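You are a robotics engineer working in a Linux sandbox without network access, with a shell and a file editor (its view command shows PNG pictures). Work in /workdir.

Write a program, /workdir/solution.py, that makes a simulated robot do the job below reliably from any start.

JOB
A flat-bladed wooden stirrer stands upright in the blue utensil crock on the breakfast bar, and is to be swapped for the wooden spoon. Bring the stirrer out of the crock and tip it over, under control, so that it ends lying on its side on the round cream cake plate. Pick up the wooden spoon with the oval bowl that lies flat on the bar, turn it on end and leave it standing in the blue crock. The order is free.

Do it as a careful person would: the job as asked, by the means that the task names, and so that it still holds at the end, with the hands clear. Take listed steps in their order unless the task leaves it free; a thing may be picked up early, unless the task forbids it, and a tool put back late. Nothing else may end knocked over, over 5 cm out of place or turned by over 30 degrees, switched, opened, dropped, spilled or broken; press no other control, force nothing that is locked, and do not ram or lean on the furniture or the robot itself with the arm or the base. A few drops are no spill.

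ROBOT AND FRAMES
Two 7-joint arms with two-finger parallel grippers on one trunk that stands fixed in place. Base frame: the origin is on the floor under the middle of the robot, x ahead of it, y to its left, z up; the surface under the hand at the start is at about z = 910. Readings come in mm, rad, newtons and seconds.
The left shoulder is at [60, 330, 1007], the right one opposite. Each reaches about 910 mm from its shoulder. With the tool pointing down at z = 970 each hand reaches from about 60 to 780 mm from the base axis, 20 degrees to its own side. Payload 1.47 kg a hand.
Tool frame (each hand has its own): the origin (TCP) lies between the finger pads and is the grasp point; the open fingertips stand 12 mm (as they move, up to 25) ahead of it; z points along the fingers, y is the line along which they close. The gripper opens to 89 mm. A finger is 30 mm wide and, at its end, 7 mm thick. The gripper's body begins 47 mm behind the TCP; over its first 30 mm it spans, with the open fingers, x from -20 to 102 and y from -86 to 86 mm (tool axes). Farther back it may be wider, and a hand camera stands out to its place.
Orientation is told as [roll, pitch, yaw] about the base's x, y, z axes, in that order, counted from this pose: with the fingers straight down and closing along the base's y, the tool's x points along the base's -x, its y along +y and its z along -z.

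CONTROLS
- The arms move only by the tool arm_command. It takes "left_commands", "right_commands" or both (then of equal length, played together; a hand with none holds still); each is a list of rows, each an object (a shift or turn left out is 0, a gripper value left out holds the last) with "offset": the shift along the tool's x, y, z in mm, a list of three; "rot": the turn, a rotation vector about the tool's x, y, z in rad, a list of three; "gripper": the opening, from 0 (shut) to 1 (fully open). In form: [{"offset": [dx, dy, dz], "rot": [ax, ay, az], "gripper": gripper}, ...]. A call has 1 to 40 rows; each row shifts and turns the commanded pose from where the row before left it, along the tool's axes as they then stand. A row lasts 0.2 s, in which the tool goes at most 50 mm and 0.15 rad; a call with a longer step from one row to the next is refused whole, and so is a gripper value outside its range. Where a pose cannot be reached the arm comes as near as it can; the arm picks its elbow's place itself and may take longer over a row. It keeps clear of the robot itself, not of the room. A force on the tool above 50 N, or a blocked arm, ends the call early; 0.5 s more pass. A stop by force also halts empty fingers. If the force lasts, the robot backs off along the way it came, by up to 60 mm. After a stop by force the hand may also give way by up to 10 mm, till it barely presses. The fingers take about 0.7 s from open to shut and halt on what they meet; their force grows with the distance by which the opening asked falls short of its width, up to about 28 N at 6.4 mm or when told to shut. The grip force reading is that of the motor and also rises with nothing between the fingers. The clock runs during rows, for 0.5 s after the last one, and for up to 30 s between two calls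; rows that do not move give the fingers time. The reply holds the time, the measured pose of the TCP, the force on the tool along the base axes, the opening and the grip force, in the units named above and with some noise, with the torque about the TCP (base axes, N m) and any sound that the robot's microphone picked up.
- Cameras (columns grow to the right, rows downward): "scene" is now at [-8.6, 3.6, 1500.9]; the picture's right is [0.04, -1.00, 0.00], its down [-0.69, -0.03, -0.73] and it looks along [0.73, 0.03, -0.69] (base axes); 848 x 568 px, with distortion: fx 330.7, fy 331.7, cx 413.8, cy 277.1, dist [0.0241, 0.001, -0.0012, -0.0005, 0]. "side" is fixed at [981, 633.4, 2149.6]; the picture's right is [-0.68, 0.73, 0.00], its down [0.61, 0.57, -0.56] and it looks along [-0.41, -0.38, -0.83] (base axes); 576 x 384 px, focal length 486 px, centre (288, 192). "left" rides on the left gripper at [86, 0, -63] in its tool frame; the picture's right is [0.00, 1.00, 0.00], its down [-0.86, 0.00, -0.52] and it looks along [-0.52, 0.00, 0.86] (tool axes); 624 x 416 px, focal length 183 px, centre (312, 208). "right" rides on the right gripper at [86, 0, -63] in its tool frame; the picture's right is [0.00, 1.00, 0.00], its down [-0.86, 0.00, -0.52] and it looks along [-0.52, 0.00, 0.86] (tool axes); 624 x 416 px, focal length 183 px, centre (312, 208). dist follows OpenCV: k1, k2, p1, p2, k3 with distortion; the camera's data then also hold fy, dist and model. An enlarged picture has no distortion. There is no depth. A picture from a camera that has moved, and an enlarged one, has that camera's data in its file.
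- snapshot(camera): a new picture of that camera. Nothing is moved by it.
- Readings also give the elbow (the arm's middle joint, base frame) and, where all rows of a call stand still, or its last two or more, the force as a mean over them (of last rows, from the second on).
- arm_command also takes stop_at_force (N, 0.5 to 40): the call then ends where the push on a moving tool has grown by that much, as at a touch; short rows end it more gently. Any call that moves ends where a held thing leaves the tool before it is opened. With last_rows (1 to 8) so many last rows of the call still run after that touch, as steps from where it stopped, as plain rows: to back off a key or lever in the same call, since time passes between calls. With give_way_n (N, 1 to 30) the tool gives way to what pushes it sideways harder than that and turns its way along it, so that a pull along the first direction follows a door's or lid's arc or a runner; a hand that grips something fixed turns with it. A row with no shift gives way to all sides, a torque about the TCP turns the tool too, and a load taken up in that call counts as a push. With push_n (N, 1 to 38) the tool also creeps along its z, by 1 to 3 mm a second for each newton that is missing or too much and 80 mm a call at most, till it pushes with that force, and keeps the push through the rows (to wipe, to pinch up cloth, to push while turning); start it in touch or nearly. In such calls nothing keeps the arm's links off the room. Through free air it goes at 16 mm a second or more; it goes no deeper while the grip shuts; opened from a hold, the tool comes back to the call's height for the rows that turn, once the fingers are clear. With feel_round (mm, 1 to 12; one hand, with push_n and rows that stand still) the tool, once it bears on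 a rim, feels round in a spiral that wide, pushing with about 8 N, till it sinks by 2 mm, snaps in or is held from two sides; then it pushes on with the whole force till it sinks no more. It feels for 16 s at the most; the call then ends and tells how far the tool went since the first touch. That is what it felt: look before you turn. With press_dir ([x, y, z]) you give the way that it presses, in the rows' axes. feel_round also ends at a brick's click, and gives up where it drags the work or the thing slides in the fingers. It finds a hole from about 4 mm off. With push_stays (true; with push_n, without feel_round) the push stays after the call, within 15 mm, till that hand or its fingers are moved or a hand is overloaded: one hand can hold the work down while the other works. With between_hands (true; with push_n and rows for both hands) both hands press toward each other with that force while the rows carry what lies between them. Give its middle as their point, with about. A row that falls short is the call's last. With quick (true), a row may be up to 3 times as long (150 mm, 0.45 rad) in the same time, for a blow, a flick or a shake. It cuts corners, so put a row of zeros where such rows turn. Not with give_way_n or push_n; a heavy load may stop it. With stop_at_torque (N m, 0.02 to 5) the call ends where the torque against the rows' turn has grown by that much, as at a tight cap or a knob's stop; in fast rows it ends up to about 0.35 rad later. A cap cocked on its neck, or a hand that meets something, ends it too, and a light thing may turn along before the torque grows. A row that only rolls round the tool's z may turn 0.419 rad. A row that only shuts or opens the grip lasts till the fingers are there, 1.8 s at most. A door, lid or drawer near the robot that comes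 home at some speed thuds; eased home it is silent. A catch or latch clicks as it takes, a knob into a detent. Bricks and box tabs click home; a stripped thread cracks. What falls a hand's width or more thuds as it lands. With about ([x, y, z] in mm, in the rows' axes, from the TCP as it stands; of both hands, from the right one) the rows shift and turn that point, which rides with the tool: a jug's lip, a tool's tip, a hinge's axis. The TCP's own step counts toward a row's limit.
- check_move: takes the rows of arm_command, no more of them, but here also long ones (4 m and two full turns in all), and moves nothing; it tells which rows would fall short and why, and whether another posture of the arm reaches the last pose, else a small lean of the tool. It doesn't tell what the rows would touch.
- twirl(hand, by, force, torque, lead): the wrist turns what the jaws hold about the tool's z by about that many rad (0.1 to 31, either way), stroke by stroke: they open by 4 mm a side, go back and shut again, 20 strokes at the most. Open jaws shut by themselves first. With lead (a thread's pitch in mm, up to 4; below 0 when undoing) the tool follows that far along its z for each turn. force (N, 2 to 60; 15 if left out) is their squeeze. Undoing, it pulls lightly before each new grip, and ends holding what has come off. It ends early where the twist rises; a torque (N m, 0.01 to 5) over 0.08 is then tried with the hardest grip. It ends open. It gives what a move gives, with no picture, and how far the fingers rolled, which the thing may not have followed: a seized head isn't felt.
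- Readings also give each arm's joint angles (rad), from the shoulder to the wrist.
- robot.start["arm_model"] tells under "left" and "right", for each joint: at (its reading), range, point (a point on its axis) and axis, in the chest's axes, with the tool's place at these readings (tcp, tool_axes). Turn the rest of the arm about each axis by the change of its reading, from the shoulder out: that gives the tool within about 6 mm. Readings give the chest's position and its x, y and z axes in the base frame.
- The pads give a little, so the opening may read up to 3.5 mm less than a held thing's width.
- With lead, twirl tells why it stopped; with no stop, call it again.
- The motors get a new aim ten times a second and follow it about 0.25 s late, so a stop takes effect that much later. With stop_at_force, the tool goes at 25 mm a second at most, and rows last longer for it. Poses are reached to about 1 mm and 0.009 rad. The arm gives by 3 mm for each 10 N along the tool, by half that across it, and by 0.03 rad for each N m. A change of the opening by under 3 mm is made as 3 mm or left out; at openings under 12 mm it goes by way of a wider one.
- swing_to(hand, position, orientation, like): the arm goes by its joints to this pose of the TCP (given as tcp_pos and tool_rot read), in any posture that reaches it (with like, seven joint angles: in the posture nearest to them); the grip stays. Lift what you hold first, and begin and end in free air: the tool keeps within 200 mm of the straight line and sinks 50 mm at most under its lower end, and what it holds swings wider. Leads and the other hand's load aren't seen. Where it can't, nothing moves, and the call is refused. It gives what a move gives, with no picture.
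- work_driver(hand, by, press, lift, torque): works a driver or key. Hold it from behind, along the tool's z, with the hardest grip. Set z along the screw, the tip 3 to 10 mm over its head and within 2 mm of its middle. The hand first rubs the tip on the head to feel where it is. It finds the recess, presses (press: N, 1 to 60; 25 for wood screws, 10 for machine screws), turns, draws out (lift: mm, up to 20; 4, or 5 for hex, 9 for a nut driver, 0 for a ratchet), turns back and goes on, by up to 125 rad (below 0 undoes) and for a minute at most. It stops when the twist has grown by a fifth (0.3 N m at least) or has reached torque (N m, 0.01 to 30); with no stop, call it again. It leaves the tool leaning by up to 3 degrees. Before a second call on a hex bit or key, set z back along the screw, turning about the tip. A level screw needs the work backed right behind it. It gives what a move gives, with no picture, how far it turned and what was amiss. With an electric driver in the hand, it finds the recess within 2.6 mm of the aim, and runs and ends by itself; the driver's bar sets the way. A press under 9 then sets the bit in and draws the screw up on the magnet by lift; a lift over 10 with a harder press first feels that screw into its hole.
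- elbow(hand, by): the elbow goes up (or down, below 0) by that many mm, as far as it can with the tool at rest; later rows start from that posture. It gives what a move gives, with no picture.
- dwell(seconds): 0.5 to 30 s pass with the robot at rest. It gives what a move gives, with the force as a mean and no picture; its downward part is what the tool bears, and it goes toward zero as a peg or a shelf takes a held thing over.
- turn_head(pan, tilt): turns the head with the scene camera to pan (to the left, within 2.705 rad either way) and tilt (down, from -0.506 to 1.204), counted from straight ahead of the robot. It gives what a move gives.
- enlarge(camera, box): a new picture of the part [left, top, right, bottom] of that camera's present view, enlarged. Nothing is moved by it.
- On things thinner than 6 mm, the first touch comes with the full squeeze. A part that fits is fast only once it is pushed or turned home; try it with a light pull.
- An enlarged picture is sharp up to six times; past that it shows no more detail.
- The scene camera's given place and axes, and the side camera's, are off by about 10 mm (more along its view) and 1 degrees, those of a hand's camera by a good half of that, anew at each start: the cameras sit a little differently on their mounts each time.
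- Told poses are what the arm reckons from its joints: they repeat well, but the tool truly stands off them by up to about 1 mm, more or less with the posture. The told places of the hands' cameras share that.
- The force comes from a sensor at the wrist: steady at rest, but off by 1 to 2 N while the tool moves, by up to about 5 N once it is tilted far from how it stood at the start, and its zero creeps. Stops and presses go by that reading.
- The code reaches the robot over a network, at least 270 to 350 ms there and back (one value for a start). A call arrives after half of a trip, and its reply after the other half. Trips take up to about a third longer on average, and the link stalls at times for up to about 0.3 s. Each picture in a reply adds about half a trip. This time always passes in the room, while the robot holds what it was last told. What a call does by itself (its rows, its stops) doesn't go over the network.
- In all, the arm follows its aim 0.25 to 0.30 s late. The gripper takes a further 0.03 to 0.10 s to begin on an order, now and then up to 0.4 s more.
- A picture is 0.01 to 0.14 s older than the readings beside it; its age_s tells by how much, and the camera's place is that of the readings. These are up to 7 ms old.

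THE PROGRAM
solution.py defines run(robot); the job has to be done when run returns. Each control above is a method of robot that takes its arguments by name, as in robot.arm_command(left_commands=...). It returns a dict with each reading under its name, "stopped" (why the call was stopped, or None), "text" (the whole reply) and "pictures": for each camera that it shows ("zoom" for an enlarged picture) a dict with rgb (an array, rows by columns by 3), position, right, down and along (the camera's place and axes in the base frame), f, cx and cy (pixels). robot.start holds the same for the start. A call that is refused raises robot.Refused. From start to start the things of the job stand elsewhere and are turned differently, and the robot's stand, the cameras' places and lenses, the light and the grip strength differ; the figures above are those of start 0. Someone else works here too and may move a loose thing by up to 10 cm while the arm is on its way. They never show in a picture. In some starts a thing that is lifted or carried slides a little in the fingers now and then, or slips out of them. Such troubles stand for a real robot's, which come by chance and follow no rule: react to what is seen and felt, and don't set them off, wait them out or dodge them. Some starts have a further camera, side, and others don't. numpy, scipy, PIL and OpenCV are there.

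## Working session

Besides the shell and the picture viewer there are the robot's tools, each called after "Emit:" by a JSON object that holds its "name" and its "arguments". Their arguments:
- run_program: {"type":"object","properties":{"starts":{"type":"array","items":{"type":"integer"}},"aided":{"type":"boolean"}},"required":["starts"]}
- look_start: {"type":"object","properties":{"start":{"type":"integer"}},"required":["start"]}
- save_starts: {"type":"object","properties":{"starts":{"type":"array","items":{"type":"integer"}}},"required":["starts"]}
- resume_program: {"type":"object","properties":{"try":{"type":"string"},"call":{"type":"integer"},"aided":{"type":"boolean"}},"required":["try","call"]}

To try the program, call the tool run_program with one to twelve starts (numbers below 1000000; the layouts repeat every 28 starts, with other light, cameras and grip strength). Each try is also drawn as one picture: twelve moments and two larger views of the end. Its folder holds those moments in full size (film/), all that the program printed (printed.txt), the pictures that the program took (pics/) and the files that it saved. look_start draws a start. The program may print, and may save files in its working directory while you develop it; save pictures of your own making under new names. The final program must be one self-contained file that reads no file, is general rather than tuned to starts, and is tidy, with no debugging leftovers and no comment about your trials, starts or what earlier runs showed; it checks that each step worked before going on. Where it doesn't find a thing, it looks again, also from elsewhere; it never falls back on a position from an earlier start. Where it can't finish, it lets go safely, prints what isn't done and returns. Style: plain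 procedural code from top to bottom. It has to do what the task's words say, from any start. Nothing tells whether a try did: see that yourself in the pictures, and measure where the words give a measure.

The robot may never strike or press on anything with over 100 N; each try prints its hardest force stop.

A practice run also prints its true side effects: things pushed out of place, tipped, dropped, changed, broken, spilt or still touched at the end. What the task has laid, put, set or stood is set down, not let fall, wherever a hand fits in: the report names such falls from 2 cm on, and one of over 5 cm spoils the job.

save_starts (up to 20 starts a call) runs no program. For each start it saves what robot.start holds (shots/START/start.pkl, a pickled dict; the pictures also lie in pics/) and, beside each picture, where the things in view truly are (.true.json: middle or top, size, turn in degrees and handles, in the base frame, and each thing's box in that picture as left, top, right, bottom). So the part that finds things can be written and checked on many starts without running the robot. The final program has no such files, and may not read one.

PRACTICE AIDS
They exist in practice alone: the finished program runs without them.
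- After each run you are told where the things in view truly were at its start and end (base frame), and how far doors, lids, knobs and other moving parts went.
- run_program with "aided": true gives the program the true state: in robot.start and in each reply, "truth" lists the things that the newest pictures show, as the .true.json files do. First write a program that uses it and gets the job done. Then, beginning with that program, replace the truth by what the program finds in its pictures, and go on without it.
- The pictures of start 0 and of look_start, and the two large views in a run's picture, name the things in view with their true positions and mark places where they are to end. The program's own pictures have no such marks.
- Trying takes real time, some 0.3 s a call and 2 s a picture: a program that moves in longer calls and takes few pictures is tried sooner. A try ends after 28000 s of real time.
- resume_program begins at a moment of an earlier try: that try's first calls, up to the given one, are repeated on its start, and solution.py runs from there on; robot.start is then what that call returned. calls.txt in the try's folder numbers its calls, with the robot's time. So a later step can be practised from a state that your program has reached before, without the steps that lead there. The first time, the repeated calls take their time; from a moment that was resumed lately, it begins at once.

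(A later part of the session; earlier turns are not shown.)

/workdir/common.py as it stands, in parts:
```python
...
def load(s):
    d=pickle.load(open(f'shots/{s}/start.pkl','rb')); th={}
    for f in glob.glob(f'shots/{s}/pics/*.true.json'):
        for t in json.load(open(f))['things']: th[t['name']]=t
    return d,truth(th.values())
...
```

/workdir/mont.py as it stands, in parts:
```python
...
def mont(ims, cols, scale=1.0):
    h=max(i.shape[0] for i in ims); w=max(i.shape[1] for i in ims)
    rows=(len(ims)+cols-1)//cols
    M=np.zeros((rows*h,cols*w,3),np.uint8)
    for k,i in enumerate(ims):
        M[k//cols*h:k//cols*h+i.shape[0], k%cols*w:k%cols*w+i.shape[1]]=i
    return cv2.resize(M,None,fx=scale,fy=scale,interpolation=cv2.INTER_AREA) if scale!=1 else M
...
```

View /workdir/v/a.png

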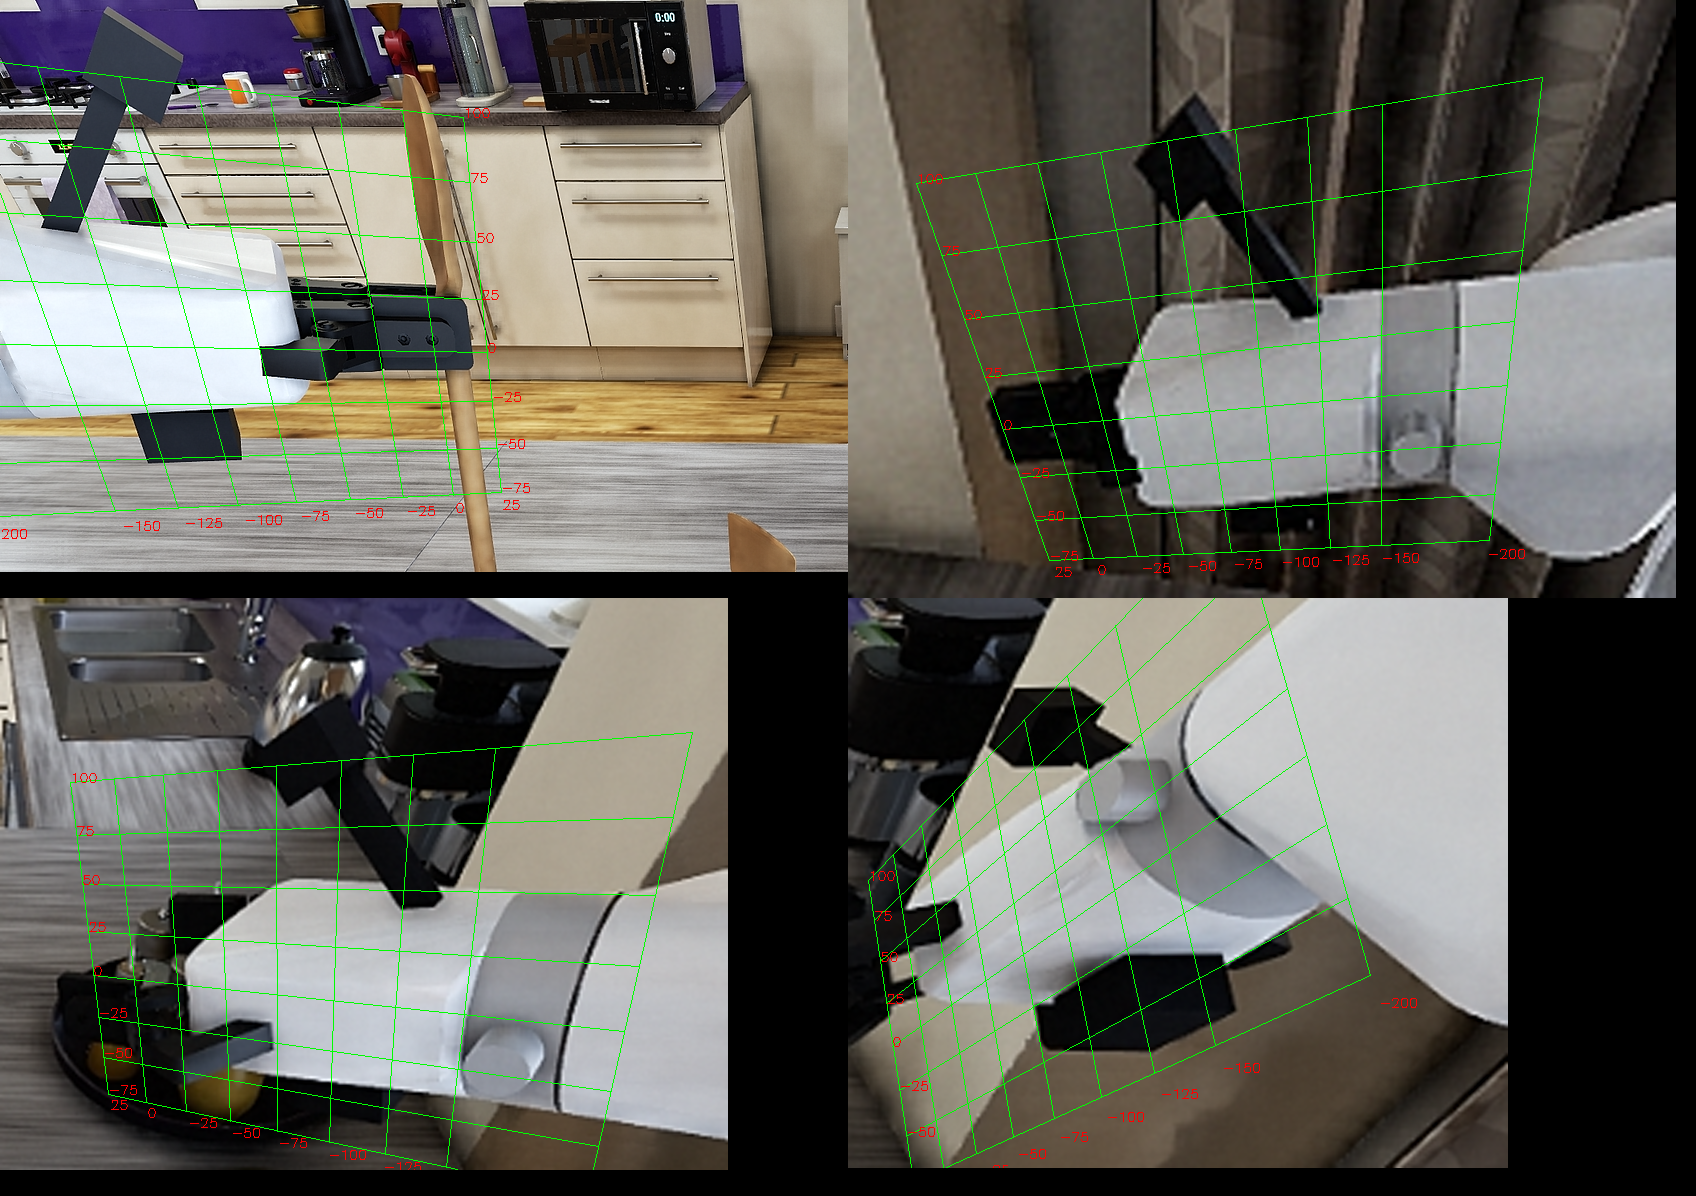

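```bash
cd /workdir; ls; ls src runs v | head -100; cat src/kin0.py; cat common.py; cat rect.py; cat mont.py
```

```text
ba.py
common.py
fing.py
grid.py
mont.py
pics
prof.py
rect.py
runs
shots
skel.py
solution.py
src
start0
summ.py
v
x0.pkl
runs:
003_start0
004_start0
005_start0
006_start0
007_start0

src:
exp.py
exp2.py
exp3.py
exphead.py
kin0.py

v:
a.png
b.png
c17.png
c5.png
m0.png
m18.png
m27.png
m9.png
import numpy as np
from scipy.spatial.transform import Rotation as Rot
UP = np.array([0.0, 0.0, 1.0])
TOOL_DOWN = np.diag([-1.0, 1.0, -1.0])
def unit(v):
    v = np.asarray(v, float)
    return v / np.linalg.norm(v, axis=-1, keepdims=True)
def turn(axis, degrees):
    return Rot.from_rotvec(unit(axis) * np.radians(degrees)).as_matrix()
def heading(degrees):
    return np.array([np.cos(np.radians(degrees)), np.sin(np.radians(degrees)), 0.0])
def frame(z, x):
    z=unit(z); x=unit(np.asarray(x,float)-z*(z@x))
    return np.c_[x,np.cross(z,x),z]
def rot_of(rpy): return Rot.from_euler('xyz', rpy).as_matrix() @ TOOL_DOWN
def rpy_of(R): return Rot.from_matrix(R @ TOOL_DOWN).as_euler('xyz').tolist()
def arm_of(start, hand):
    m = start['arm_model'][hand]
    chest = np.array(start['chest position']); A = np.array(start['chest axes'])
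    axis = unit(np.array(m['axis']) @ A)
    K = np.cross(np.eye(3)[None], axis[:, None, :])
    return dict(hand=hand, at=np.array(m['at']), low=np.array(m['range'])[:, 0], high=np.array(m['range'])[:, 1],
                point=np.array(m['point']) @ A + chest, axis=axis, K=K, KK=K @ K,
                tcp=np.array(m['tcp']) @ A + chest, tool=(np.array(m['tool_axes']) @ A).T)
def forward(arm, q):
    d = np.atleast_2d(q) - arm['at']
    R, t = np.tile(np.eye(3), (len(d), 1, 1)), np.zeros((len(d), 3))
    points, axes = [], []
    for i in range(7):
        points.append(R @ arm['point'][i] + t); axes.append(R @ arm['axis'][i])
        R = R @ (np.eye(3) + np.sin(d[:, i])[:, None, None] * arm['K'][i] + (1 - np.cos(d[:, i]))[:, None, None] * arm['KK'][i])
        t = points[-1] - R @ arm['point'][i]
    return R @ arm['tcp'] + t, R @ arm['tool'], np.stack(points, 1), np.stack(axes, 1)
def inverse(arm, p, R, q, rounds=30, rest=None):
    q = np.array(np.atleast_2d(q), float)
    for k in range(rounds + 1):
        tcp, tool, points, axes = forward(arm, q)
        e = np.c_[(p - tcp) / 300, Rot.from_matrix(R @ tool.transpose(0, 2, 1)).as_rotvec()]
        if k == rounds: break
        J = np.concatenate([np.cross(axes, tcp[:, None] - points) / 300, axes], 2)
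        inv = J @ np.linalg.inv(J.transpose(0, 2, 1) @ J + 1e-3 * np.eye(6))
        step = np.einsum('nij,nj->ni', inv, e)
        if rest is not None and k < rounds - 6:
            pull = 0.3*(rest - q)
            step += pull - np.einsum('nij,nkj,nk->ni', inv, J, pull)
        step *= np.minimum(1, 0.4 / (np.abs(step).max(1, keepdims=True) + 1e-9))
        q = np.clip(q + step, arm['low'] + 0.1, arm['high'] - 0.1)
    return q, np.linalg.norm(e, axis=1) < 0.004
import pickle, json, glob, numpy as np
def load(s):
    d=pickle.load(open(f'shots/{s}/start.pkl','rb')); th={}
    for f in glob.glob(f'shots/{s}/pics/*.true.json'):
        for t in json.load(open(f))['things']: th[t['name']]=t
    return d,truth(th.values())
def hd(a): return np.array([np.cos(np.radians(a)),np.sin(np.radians(a)),0])
def truth(things):
    th={t['name']:t for t in things}; T={}
    for k,n in (('stirrer','wooden spatula'),('spoon','wooden spoon')):
        if n in th and 'centre' in th[n]:
            t=th[n]; c=np.array(t['centre']); a=c-t['handles'][0]; T[k]=dict(c=c,a=a/np.linalg.norm(a),yaw=t['yaw'],tilt=t['tilt'],z=t['foot_top_z'])
    if 'cake plate' in th: T['plate']=np.array(th['cake plate'].get('centre',th['cake plate'].get('top')))[:2]
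    if 'utensil crock' in th: T['crock']=np.array(th['utensil crock']['centre'])[:2]
    elif 'pot of utensils' in th: T['crock']=np.array(th['pot of utensils']['top'])[:2]
    elif 'stirrer' in T: T['crock']=(T['stirrer']['c']-47.5*hd(T['stirrer']['yaw']-5))[:2]
    if 'honey pot' in th: T['shift']=np.array(th['honey pot']['centre'])[:2]-[647,-264]
    return T
import cv2, numpy as np, pickle
from mont import mont
def project(cam,P):
    d=np.asarray(P,float)-cam['position']
    z=d@cam['along']; z=np.where(z>1,z,np.nan)
    x=d@cam['right']/z; y=d@cam['down']/z
    if 'dist' in cam:
        k1,k2,p1,p2,k3=cam['dist']; r=x*x+y*y; g=1+k1*r+k2*r*r+k3*r**3
        x,y=x*g+2*p1*x*y+p2*(r+2*x*x), y*g+p1*(r+2*y*y)+2*p2*x*y
    return np.stack([cam['cx']+cam['f']*x, cam['cy']+cam.get('fy',cam['f'])*y],-1)
def top(cam,x0,x1,y0,y1,z,s):
    X,Y=np.meshgrid(np.arange(x1,x0,-s),np.arange(y1,y0,-s),indexing='ij')
    uv=np.nan_to_num(project(cam,np.stack([X,Y,X*0+z],-1)),nan=-9).astype(np.float32)
    return cv2.remap(cam['rgb'],uv[...,0],uv[...,1],cv2.INTER_LINEAR)
if __name__=='__main__':
    ims=[]
    for s in [0,4,9,11,25,17]:
        d=pickle.load(open(f'shots/{s}/start.pkl','rb'))
        for c in ['side' if s in (0,11,25) else 'scene']:
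            im=top(d['pictures'][c],100,1100,-700,300,910,2)[:,:,::-1].copy()
            for x in range(100,1101,100): cv2.line(im,(0,(1100-x)//2),(500,(1100-x)//2),(0,255,0),1); cv2.putText(im,str(x),(0,(1100-x)//2),0,.4,(0,255,255),1)
            for y in range(-700,301,100): cv2.line(im,((300-y)//2,0),((300-y)//2,500),(0,255,0),1); cv2.putText(im,str(y),((300-y)//2,490),0,.4,(0,255,255),1)
            cv2.putText(im,str(s),(40,40),0,1,(0,0,255),2)
            ims.append(im)
    cv2.imwrite('v/a.png',mont(ims,3))
import cv2, numpy as np, pickle
def mont(ims, cols, scale=1.0):
    h=max(i.shape[0] for i in ims); w=max(i.shape[1] for i in ims)
    rows=(len(ims)+cols-1)//cols
    M=np.zeros((rows*h,cols*w,3),np.uint8)
    for k,i in enumerate(ims):
        M[k//cols*h:k//cols*h+i.shape[0], k%cols*w:k%cols*w+i.shape[1]]=i
    return cv2.resize(M,None,fx=scale,fy=scale,interpolation=cv2.INTER_AREA) if scale!=1 else M
if __name__=='__main__':
  for a in range(0,28,9):
    ims=[]
    for s in range(a,a+9):
        d=pickle.load(open(f'shots/{s}/start.pkl','rb'))
        im=d['pictures']['scene']['rgb'][:,:,::-1].copy()
        cv2.putText(im,str(s),(10,40),0,1.3,(0,0,255),3)
        ims.append(im)
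    cv2.imwrite(f'v/m{a}.png',mont(ims,3,0.7))
```

```bash
cd /workdir; cat src/exphead.py; cat src/exp2.py; cat ba.py; cat shots/0/pics/000_scene.true.json; cat shots/0/pics/000_scene.json
```

```text
import pickle, time
LOG=[]
CAM=np.array([86,0,-63.])
def run(robot):
    now=dict(robot.start)
    arms={h:arm_of(robot.start,h) for h in ('left','right')}
    def tr(tag,f,**k):
        try: r=f(**k)
        except robot.Refused as e: print('REFUSED',tag,e); return
        now.update({a:b for a,b in r.items() if a!='pictures'}); LOG.append((tag,dict(now,pictures=r['pictures'])))
        if 'time' in r: print(tag,r['time'],r['stopped'],*[(r[h+'_tcp_pos'],r[h+'_force'],r[h+'_opening'],r[h+'_grasp_force'],r[h+'_joint angles']) for h in arms if h in str(k)])
        return r
    rest=np.array([0.3,-0.2,0,1.5,0,1.2,0])
    def swing(h,p,R,rest=rest):
        q,ok=inverse(arms[h],np.array(p,float),R,now[h+'_joint angles'],60,rest)
        print('plan',np.round(q,2),ok)
        return tr('swing',robot.swing_to,hand=h,position=[float(v) for v in p],orientation=rpy_of(R),like=q[0].tolist())
    def rows(h,rs,**k): return tr('rows',robot.arm_command,**{h+'_commands':rs},**k)
    def snap(c): tr('snap '+c,robot.snapshot,camera=c)
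    def zoom(c,b): tr('zoom '+c,robot.enlarge,camera=c,box=b)
    def tool(az,down): return frame(heading(az)*np.cos(np.radians(down))-UP*np.sin(np.radians(down)),UP+0.01*heading(az))
    def pose(h): return np.array(now[h+'_tcp_pos']),rot_of(now[h+'_tool_rot'])
    def glide(h,p,R,mm=40,rad=0.12):
        p0,R0=pose(h); w=Rot.from_matrix(R0.T@R).as_rotvec(); p=np.array(p,float)
        n=int(np.ceil(max(np.linalg.norm(p-p0)/mm,np.linalg.norm(w)/rad,1)))
        rs=[];q=now[h+'_joint angles']
        for i in range(n):
            Ri=R0@Rot.from_rotvec(w*i/n).as_matrix()
            rs.append(dict(offset=(Ri.T@(p-p0)/n).tolist(),rot=(w/n).tolist()))
            q,ok=inverse(arms[h],p0+(p-p0)*(i+1)/n,R0@Rot.from_rotvec(w*(i+1)/n).as_matrix(),q,4)
        print('pred',n,np.round(q,2),ok); rows(h,rs)
    for pan,tilt in [(-1.1,0.5),(-1.7,0.5),(-2.3,0.5),(-1.6,-0.1),(1.2,0.5),(2.2,0.5),(0,-0.3)]:
        tr('head',robot.turn_head,pan=pan,tilt=tilt); snap('scene')
    tr('head',robot.turn_head,pan=0,tilt=0.7)
    glide('right',[330,-200,1300],turn(UP,-90)@TOOL_DOWN); snap('right')
    glide('right',[330,-100,1350],turn(UP,-90)@turn([0,1,0],-25)@TOOL_DOWN); snap('right')
    glide('right',[330,-200,1300],turn(UP,-90)@TOOL_DOWN)
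    glide('right',[400,-250,1250],tool(10,60))
    glide('left',[450,380,1250],turn(UP,-100)@TOOL_DOWN)
    glide('left',[500,330,1300],tool(0,60))
    glide('left',[550,250,1330],tool(-30,0))
    glide('left',[600,250,1330],tool(-70,10))
    glide('left',[550,350,1300],tool(20,10))
    glide('left',[500,330,1300],tool(0,60))
    p,R=pose('left'); q0=np.array(now['left_joint angles'])
    for d3 in (0.15,0.3,0.5,0.8,0,-0.2,-0.4,-0.7):
        swing('left',p,R,q0+np.array([-1,0,1,0,0,0,0])*d3)
    tr('elbow left',robot.elbow,hand='left',by=30)
    tr('elbow left',robot.elbow,hand='left',by=-40)
    tr('elbow left',robot.elbow,hand='left',by=100)
    tr('elbow left',robot.elbow,hand='left',by=-30)
    pickle.dump(LOG,open('log.pkl','wb'))
import sys; sys.path.insert(0,'src')
from kin0 import *
from rect import project
import pickle,cv2
from scipy.optimize import least_squares
def corrected(cam,x):
    A=np.c_[cam['right'],cam['down'],cam['along']]; B=A@Rot.from_rotvec(x[3:]).as_matrix()
    return dict(cam,position=cam['position']+A@x[:3],right=B[:,0],down=B[:,1],along=B[:,2])
def rays(cam,uv):
    uv=np.asarray(uv,float)
    return unit(cam['along']+((uv[...,0:1]-cam['cx'])*cam['right']+(uv[...,1:2]-cam['cy'])*cam['down'])/cam['f'])
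def calib(pics):
    sift=cv2.SIFT_create(4000,contrastThreshold=0.02); F=[]
    for p in pics:
        g=cv2.resize(cv2.cvtColor(p['rgb'],cv2.COLOR_RGB2GRAY),None,fx=2,fy=2,interpolation=cv2.INTER_CUBIC)
        k,d=sift.detectAndCompute(g,None); F.append(((np.array([a.pt for a in k])+0.25)/2,d))
    M=[]
    for i in range(len(pics)):
        for j in range(i):
            if np.linalg.norm(pics[i]['position']-pics[j]['position'])<30: continue
            m=[a for a,b in cv2.BFMatcher().knnMatch(F[i][1],F[j][1],2) if a.distance<0.7*b.distance]
            if len(m)<10: continue
            u=F[i][0][[a.queryIdx for a in m]]; v=F[j][0][[a.trainIdx for a in m]]
            k=np.linalg.norm(u-v,axis=1)>4
            M.append((i,j,u[k],v[k]))
    def res(x):
        C=[corrected(p,x) for p in pics]; out=[]
        for i,j,u,v in M:
            a,b=rays(C[i],u),rays(C[j],v); t=unit(C[i]['position']-C[j]['position'])
            n1=np.cross(t,a); n2=np.cross(t,b)
            out.append(np.sum(n1*b,1)/np.sqrt(np.sum(n1*n1,1)+np.sum(n2*n2,1))*183)
        return np.concatenate(out)
    x=np.zeros(6)
    for s in (2,0.5,0.2): x=least_squares(res,x,loss='cauchy',f_scale=s,x_scale=[1,1,1,.003,.003,.003]).x
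    r=res(x); print(len(r),np.median(np.abs(r)),np.round(x[:3],1),np.round(np.degrees(x[3:]),2))
    return x
def tri(cams,uvs):
    A=np.zeros((3,3));b=np.zeros(3)
    for c,u in zip(cams,uvs):
        d=rays(c,u);P=np.eye(3)-np.outer(d,d);A+=P;b+=P@c['position']
    p=np.linalg.solve(A,b); return p,[np.round(project(c,p)-u,1) for c,u in zip(cams,uvs)]
if __name__=='__main__':
    L=pickle.load(open('runs/004_start0/log.pkl','rb')); d=pickle.load(open('shots/0/start.pkl','rb'))
    L0=pickle.load(open('runs/003_start0/log.pkl','rb'))
    X={}
    for h in ('right','left'):
        X[h]=calib([r['pictures'][h] for t,r in L+L0 if h in r['pictures']]+[d['pictures'][h]])
    pickle.dump(X,open('x0.pkl','wb'))
    a=arm_of(d,'right'); q=L[6][1]['right_joint angles']; print(q)
    p,R,pts,ax=forward(a,q); print(np.round(pts[0])); print('F',pts[0,4]-342.5*ax[0,4], 'ax4',ax[0,3])
    # differential IK prediction
    for LL,i,j in [(L,25,27),(L,27,29),(L,34,37)]:
        al=arm_of(d,'left'); r0,r1=LL[i][1],LL[j][1]; q=r0['left_joint angles']
        for t in np.linspace(0,1,11)[1:]:
            q,ok=inverse(al,np.array(r0['left_tcp_pos'])*(1-t)+t*np.array(r1['left_tcp_pos']),rot_of(r1['left_tool_rot']),q,5)
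        print(np.round(q-r1['left_joint angles'],3))
{"time_s": 0.0, "things": [{"name": "wooden spatula", "centre": [513.0, 110.0, 1068.0], "size": [297.0, 57.0, 11.0], "yaw": -132.0, "tilt": 91, "foot_top_z": [917.0, 1219.0], "handles": [[518.0, 116.0, 1007.0]], "box": [358, 182, 382, 255]}, {"name": "cake plate", "centre": [427.0, -283.0, 919.0], "size": [262.0, 255.0, 19.0], "yaw": -3.0, "tilt": 0, "foot_top_z": [910.0, 929.0], "box": [498, 290, 638, 399]}, {"name": "wooden spoon", "centre": [520.0, 379.0, 918.0], "size": [299.0, 48.0, 16.0], "yaw": -162.0, "tilt": 0, "foot_top_z": [910.0, 926.0], "handles": [[577.0, 397.0, 916.0]], "box": [249, 257, 272, 349]}, {"name": "utensil crock", "centre": [548.0, 142.0, 990.0], "size": [125.0, 122.0, 160.0], "yaw": 2.0, "tilt": 0, "foot_top_z": [910.0, 1070.0], "box": [327, 222, 391, 312]}, {"name": "honey pot", "centre": [647.0, -264.0, 975.0], "size": [72.0, 72.0, 120.0], "yaw": 180.0, "tilt": 0, "foot_top_z": [915.0, 1035.0], "box": [519, 248, 551, 273]}, {"name": "oil cruet", "centre": [716.0, -178.0, 985.0], "size": [56.0, 56.0, 139.0], "yaw": 180.0, "tilt": 0, "foot_top_z": [915.0, 1054.0], "box": [482, 232, 504, 256]}, {"name": "pepper grinder", "centre": [725.0, -241.0, 979.0], "size": [54.0, 54.0, 129.0], "yaw": 180.0, "tilt": 0, "foot_top_z": [915.0, 1044.0], "box": [506, 233, 523, 254]}]}{"position": [-8.6, 3.6, 1500.9], "right": [0.038, -0.9993, 0.0], "down": [-0.6873, -0.0261, -0.7259], "along": [0.7254, 0.0276, -0.6878], "f": 330.7, "cx": 413.8, "cy": 277.1, "fy": 331.7, "dist": [0.0241, 0.001, -0.0012, -0.0005, 0], "model": "radial", "age_s": 0.021}
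```

View /workdir/start0/pics/000_scene.png

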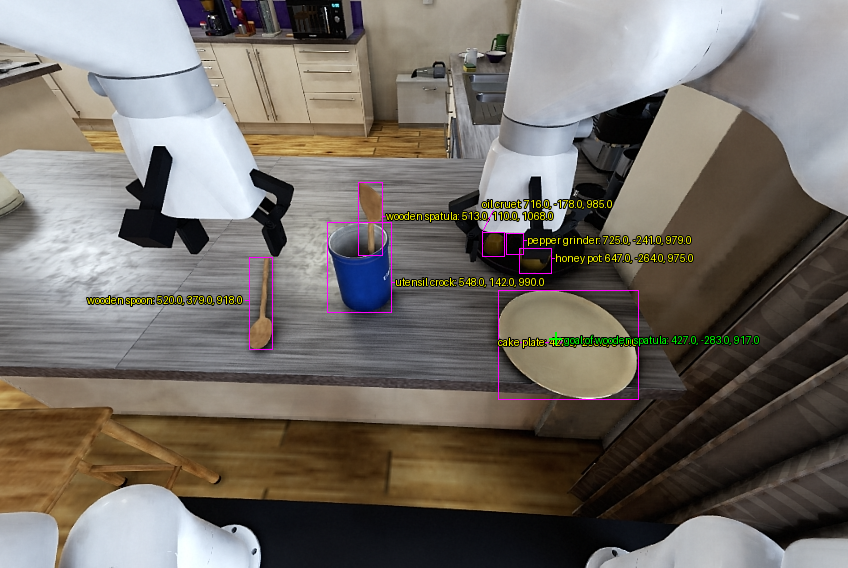

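```bash
cd /workdir; python -c "
from common import *
np.set_printoptions(suppress=True,linewidth=200)
for s in range(28):
    d,T=load(s)
    sp=T.get('spoon'); st=T.get('stirrer')
    print(s,'shift',T.get('shift'),'crock',np.round(T.get('crock',0)),'st',st and (st['yaw'],st['tilt']),'plate',T.get('plate'),'spoon',sp and (sp['c'][:2],sp['yaw']),'side' in d['pictures'],np.round(d['left_tcp_pos']),np.round(d['right_tcp_pos']), d['chest position'])
d,T=load(0)
for h in ('left','right'):
  for k,v in d['arm_model'][h].items(): print(h,k,v)
"; cat fing.py | head -60; cat skel.py | head -60
```

```text
0 shift [0. 0.] crock [548. 142.] st (-132.0, 91) plate [ 427. -283.] spoon (array([520., 379.]), -162.0) True [ 319.  228. 1242.] [ 375. -114. 1191.] [-0.0, -0.2, 1007.2]
1 shift [-50.   0.] crock [553.  85.] st (111.0, 91) plate [ 415. -345.] spoon (array([729., 423.]), -52.0) True [ 351.  174. 1211.] [ 308.  -89. 1244.] [-0.1, -0.1, 1007.0]
2 shift None crock [551. 127.] st (141.0, 91) plate [ 465. -345.] spoon (array([507., 328.]), -149.0) True [ 277.  162. 1281.] [ 299. -115. 1282.] [-0.1, -0.2, 1007.0]
3 shift None crock [504. -50.] st (-145.0, 91) plate [ 415. -395.] spoon (array([456., 351.]), 23.0) True [ 380.   92. 1212.] [ 295. -124. 1266.] [0.1, -0.1, 1007.0]
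4 shift [50. 50.] crock [555.  42.] st (-110.0, 91) plate [ 515. -295.] spoon (array([606., 485.]), -96.0) True [ 339.  197. 1222.] [ 372. -121. 1216.] [0.0, -0.2, 1006.8]
5 shift None crock [555.  75.] st (-93.0, 91) plate [ 444. -330.] spoon (array([476., 451.]), -118.0) True [ 354.  166. 1221.] [ 305.  -98. 1299.] [0.0, -0.1, 1007.2]
6 shift None crock [543. -35.] st (150.0, 91) plate [ 500. -328.] spoon (array([643., 317.]), -45.0) True [ 360.  155. 1247.] [ 365. -144. 1248.] [-0.1, 0.2, 1007.0]
7 shift None crock [427.  80.] st (-32.0, 91) plate [ 456. -371.] spoon (array([592., 311.]), -53.0) True [ 347.  181. 1250.] [ 308.  -90. 1248.] [-0.1, 0.0, 1007.0]
8 shift None crock [398.  31.] st (-29.0, 91) plate [ 465. -345.] spoon (array([653., 493.]), 103.0) True [ 332.  206. 1232.] [ 299. -115. 1272.] [-0.1, 0.1, 1006.9]
9 shift [-50. -49.] crock [372. -34.] st (-168.0, 91) plate [ 415. -395.] spoon (array([474., 192.]), -157.0) True [ 316.   51. 1228.] [ 334. -204. 1278.] [0.0, 0.1, 1006.9]
10 shift None crock [698.  84.] st (-68.0, 91) plate [ 515. -345.] spoon (array([557., 394.]), -12.0) True [ 361.  152. 1226.] [ 298. -116. 1267.] [-0.1, -0.0, 1007.1]
11 shift None crock [482.  69.] st (-158.0, 91) plate [ 489. -211.] spoon (array([771., 390.]), 124.0) True [ 327.  215. 1276.] [ 301. -110. 1289.] [-0.0, -0.1, 1006.8]
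12 shift [0. 0.] crock [554.  76.] st (-7.0, 91) plate [ 434. -236.] spoon (array([643., 381.]), 147.0) True [ 319.  227. 1278.] [ 375. -114. 1226.] [-0.1, 0.2, 1007.1]
13 shift [0. 0.] crock [400.  71.] st (140.0, 91) plate [ 438. -316.] spoon (array([594., 463.]), -49.0) True [ 348.  180. 1247.] [ 372. -122. 1226.] [0.2, -0.1, 1006.9]
14 shift None crock [741. -31.] st (58.0, 91) plate [ 497. -312.] spoon (array([518., 358.]), -11.0) True [ 292.  131. 1298.] [ 283. -148. 1278.] [0.0, -0.0, 1007.0]
15 shift [-50.   0.] crock [525. 103.] st (144.0, 91) plate [ 415. -345.] spoon (array([501., 372.]), -78.0) True [ 282.  152. 1305.] [ 373. -120. 1228.] [0.0, 0.0, 1007.0]
16 shift None crock [727. 169.] st (-52.0, 91) plate [ 465. -345.] spoon (array([485., 304.]), 162.0) True [ 278.  158. 1286.] [ 311.  -79. 1244.] [-0.0, 0.0, 1007.0]
17 shift None crock [679. -17.] st (-53.0, 91) plate [ 465. -395.] spoon (array([716., 172.]), 166.0) True [ 307.   88. 1270.] [ 270. -171. 1292.] [0.0, 0.0, 1006.9]
18 shift None crock [482. -46.] st (65.0, 91) plate [ 415. -395.] spoon (array([427., 287.]), -158.0) True [ 368.  134. 1190.] [ 288. -142. 1287.] [-0.0, 0.0, 1007.1]
19 shift [-50.   0.] crock [663. 118.] st (175.0, 91) plate [ 386. -291.] spoon (array([389., 141.]), -17.0) True [ 342.  191. 1221.] [ 367. -135. 1220.] [-0.1, -0.1, 1007.0]
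20 shift None crock [448.  12.] st (-78.0, 91) plate [ 465. -345.] spoon (array([701., 222.]), 154.0) True [ 359.  157. 1252.] [ 284. -147. 1278.] [-0.1, -0.0, 1007.0]
21 shift [  0. -50.] crock [745.  65.] st (-177.0, 91) plate [ 427. -273.] spoon (array([558., 322.]), 60.0) True [ 330.  212. 1218.] [ 373. -119. 1191.] [0.0, -0.3, 1007.0]
22 shift None crock [695.  65.] st (-82.0, 91) plate [ 389. -269.] spoon (array([525., 279.]), 31.0) True [ 338.  198. 1244.] [ 307.  -92. 1276.] [-0.1, 0.0, 1007.2]
23 shift None crock [453. -17.] st (158.0, 91) plate [ 415. -345.] spoon (array([513., 289.]), 144.0) True [ 369.  132. 1236.] [ 301. -108. 1303.] [-0.0, -0.1, 1007.0]
24 shift None crock [680.  61.] st (-148.0, 91) plate [ 515. -395.] spoon (array([663., 223.]), -176.0) True [ 372.  124. 1218.] [ 286. -145. 1310.] [-0.0, -0.1, 1007.0]
25 shift [50. 50.] crock [560. 132.] st (25.0, 91) plate [ 515. -295.] spoon (array([785., 432.]), -100.0) True [ 345.  183. 1274.] [ 383.  -83. 1223.] [-0.0, -0.1, 1007.0]
26 shift [ 0. 50.] crock [568. 170.] st (80.0, 91) plate [ 465. -295.] spoon (array([392., 412.]), -107.0) True [ 257.  191. 1318.] [ 381.  -93. 1229.] [0.1, -0.1, 1006.9]
27 shift None crock [768.  83.] st (-124.0, 91) plate [ 490. -300.] spoon (array([640., 449.]), -67.0) True [ 294.  128. 1276.] [ 302. -106. 1268.] [-0.1, -0.0, 1007.1]
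left at [1.0074, -0.5339, -0.34715, 1.67011, -0.1885, 1.9724, -2.51013]
left range [[-3.05433, 3.05433], [-2.02458, 2.05949], [-3.05433, 3.05433], [-0.05236, 3.15905], [-3.05433, 3.05433], [-1.65806, 3.10669], [-3.05433, 3.05433]]
left point [[60.0, 330.0, 0.0], [60.0, 330.0, 0.0], [-19.6, 456.1, 252.2], [18.2, 429.7, 277.3], [257.3, 273.1, 481.3], [257.3, 273.1, 481.3], [318.7, 228.2, 384.3]]
left axis [[0.0, 0.0, -1.0], [0.8454, 0.5341, 0.0], [0.2718, -0.4302, -0.8608], [0.6386, 0.7498, -0.1732], [-0.7434, 0.5428, -0.3909], [0.5899, 0.8075, -0.0006], [0.0004, 0.0005, 1.0]]
left slides [False, False, False, False, False, False, False]
left tcp [318.6, 228.1, 234.5]
left tool_axes [[-1.0, -0.0005, 0.0004], [-0.0005, 1.0, -0.0005], [-0.0004, -0.0005, -1.0]]
right at [0.90652, -0.25011, -0.24295, 1.64375, -0.06074, 1.74079, -2.47994]
right range [[-3.05433, 3.05433], [-2.02458, 2.05949], [-3.05433, 3.05433], [-0.05236, 3.15905], [-3.05433, 3.05433], [-1.65806, 3.10669], [-3.05433, 3.05433]]
right point [[60.0, -330.0, 0.0], [60.0, -330.0, 0.0], [15.3, -387.1, 283.9], [55.7, -356.0, 296.5], [314.8, -160.6, 430.6], [314.8, -160.6, 430.6], [374.8, -114.0, 333.5]]
right axis [[0.0, 0.0, 1.0], [-0.7874, 0.6165, 0.0], [-0.1525, -0.1948, 0.9689], [-0.6205, 0.7819, 0.0595], [0.7783, 0.6048, 0.1688], [-0.6136, 0.7896, -0.0002], [-0.0001, -0.0004, -1.0]]
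right slides [False, False, False, False, False, False, False]
right tcp [374.8, -114.0, 183.7]
right tool_axes [[-1.0, 0.0011, 0.0001], [0.0011, 1.0, -0.0004], [-0.0001, -0.0004, -1.0]]
from ba import *
from common import *
from mont import mont
np.set_printoptions(precision=1,suppress=True,linewidth=200)
L=pickle.load(open('runs/004_start0/log.pkl','rb')); X=pickle.load(open('x0.pkl','rb'))
ims=[]
for k,c,x in ((13,'right',X['right']),(26,'left',np.zeros(6))):
    r=L[k][1]; cam=corrected(r['pictures'][c],x); p=np.array(r[c+'_tcp_pos']); R=rot_of(r[c+'_tool_rot'])
    print((r['pictures'][c]['position']-p)@R, r['pictures'][c]['along']@R)
    sc=5; im=cv2.resize(((cam['rgb'][230:400,140:490,::-1]/255.)**0.5*255).astype(np.uint8),None,fx=sc,fy=sc,interpolation=cv2.INTER_CUBIC)
    for sg in (-1,1):
        for P in ([15,44.4,12],[15,51.4,12],[-15,44.4,12],[-15,44.4,-25],[15,51.4,-5],[15,44.4,-25]):
            u=(project(cam,p+R@(np.array(P)*[1,sg,1]))-[140,230]+0.5)*sc
            cv2.circle(im,tuple(np.round(u).astype(int).tolist()),3,(0,0,255),-1); cv2.putText(im,str(P),tuple(np.round(u).astype(int).tolist()),0,.4,(0,255,255),1)
    ims.append(im)
cv2.imwrite('v/a.png',mont(ims,1,0.9))
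from ba import *
from mont import mont
d=pickle.load(open('shots/0/start.pkl','rb'))
L=pickle.load(open('runs/007_start0/log.pkl','rb')); L5=pickle.load(open('runs/005_start0/log.pkl','rb'))
def draw(r,c,sc=1):
    cam=r['pictures'][c]; im=cv2.resize(cam['rgb'][:,:,::-1],None,fx=sc,fy=sc,interpolation=cv2.INTER_CUBIC).copy()
    for h in ('right',):
        a=arm_of(d,h); p,R,pts,ax=forward(a,r[h+'_joint angles']); pts=pts[0]; ax=ax[0]
        F=pts[4]-342.5*ax[4]
        P=np.r_[pts[[0,2,3]],[F],pts[[4,6]],p]
        def pl(P,col):
            uv=project(cam,P)
            if np.isfinite(uv).all(): cv2.polylines(im,[(uv*sc).astype(np.int32)],False,col,1)
        for i in range(len(P)-1): pl(P[i:i+2],(0,0,255))
        for c0,k in ((pts[0],1),(pts[3],3),(F,3),(pts[4],5)):
            for t in (-100,-50,50,100):
                uv=project(cam,c0+t*ax[k])
                if np.isfinite(uv).all(): cv2.circle(im,tuple((uv*sc).astype(int).tolist()),3,(0,200,0) if t>0 else (255,0,0),-1)
            pl(np.array([c0-100*ax[k],c0+100*ax[k]]),(0,200,200))
    return im
ims=[]
for t,r in L:
    for c in r['pictures']:
        if c!='side': ims.append(draw(r,c,1 if c=='scene' else 1.36))
ims.append(draw(L5[16][1],'right',1.36)); ims.append(draw(L5[1][1],'scene'))
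cv2.imwrite('v/a.png',mont(ims,2))
```

```bash
cd /workdir; python -c "
import pickle
for r in ['003','004','005','006','007']:
    L=pickle.load(open(f'runs/{r}_start0/log.pkl','rb'))
    print(r,[(i,t) for i,(t,x) in enumerate(L) if x['pictures']])
"; ls runs/004_start0; head -c 1500 runs/004_start0/calls.txt
```

```text
003 [(0, 'enl stirrer'), (1, 'enl spoon'), (5, 'snap L'), (6, 'enl L'), (8, 'snap R'), (9, 'snap S'), (10, 'snap side')]
004 [(4, 'snap right'), (5, 'zoom right'), (7, 'snap right'), (8, 'zoom right'), (10, 'snap right'), (11, 'zoom right'), (13, 'snap right'), (14, 'zoom right'), (16, 'snap right'), (17, 'zoom right'), (20, 'snap right'), (21, 'zoom right'), (22, 'snap scene'), (24, 'snap right'), (26, 'snap left'), (28, 'snap left'), (31, 'snap left'), (32, 'zoom scene'), (35, 'snap left'), (36, 'zoom scene'), (38, 'snap left'), (41, 'snap left'), (42, 'snap scene'), (43, 'snap side'), (44, 'snap right'), (45, 'zoom scene')]
005 [(1, 'snap scene'), (3, 'snap scene'), (5, 'snap scene'), (7, 'snap scene'), (9, 'snap scene'), (11, 'snap scene'), (13, 'snap scene'), (16, 'snap right'), (18, 'snap right')]
006 [(21, 'snap scene'), (22, 'snap side')]
007 [(20, 'snap scene'), (21, 'snap side'), (24, 'snap left'), (26, 'snap left'), (27, 'snap scene'), (28, 'snap side')]
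calls.txt
film
film.png
log.pkl
pics
printed.txt
solution.py
1 2.2 s swing_to
2 5.0 s swing_to
3 7.4 s swing_to
4 10.5 s swing_to
5 10.8 s snapshot
6 11.3 s enlarge
7 14.0 s swing_to
8 14.3 s snapshot
9 14.8 s enlarge
10 17.5 s swing_to
11 17.8 s snapshot
12 18.3 s enlarge
13 20.3 s swing_to
14 20.6 s snapshot
15 21.1 s enlarge
16 24.3 s swing_to
17 24.6 s snapshot
18 25.1 s enlarge
19 27.5 s swing_to
20 29.4 s swing_to
21 29.8 s snapshot
22 30.3 s enlarge
23 30.7 s snapshot
24 34.5 s swing_to
25 34.8 s snapshot
26 37.7 s swing_to
27 38.0 s snapshot
28 40.7 s arm_command
29 41.0 s snapshot
30 42.6 s arm_command
31 46.3 s arm_command
32 46.6 s snapshot
33 47.1 s enlarge
34 48.4 s arm_command
35 49.9 s arm_command
36 50.2 s snapshot
37 50.6 s enlarge
38 53.5 s arm_command
39 53.8 s snapshot
40 56.0 s swing_to
41 58.4 s swing_to
42 58.7 s snapshot
43 59.2 s snapshot
44 59.6 s snapshot
45 60.1 s snapshot
46 60.6 s enlarge
```

```bash
cd /workdir; python -c "
import pickle,cv2
from mont import mont
L=pickle.load(open('runs/004_start0/log.pkl','rb'))
ims=[list(L[i][1]['pictures'].values())[0]['rgb'][:,:,::-1] for i in (4,7,10,13,16,20,26,28,31,35,38,41)]
cv2.imwrite('v/a.png',mont(ims,3))
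"
```

```text
(no output)
```

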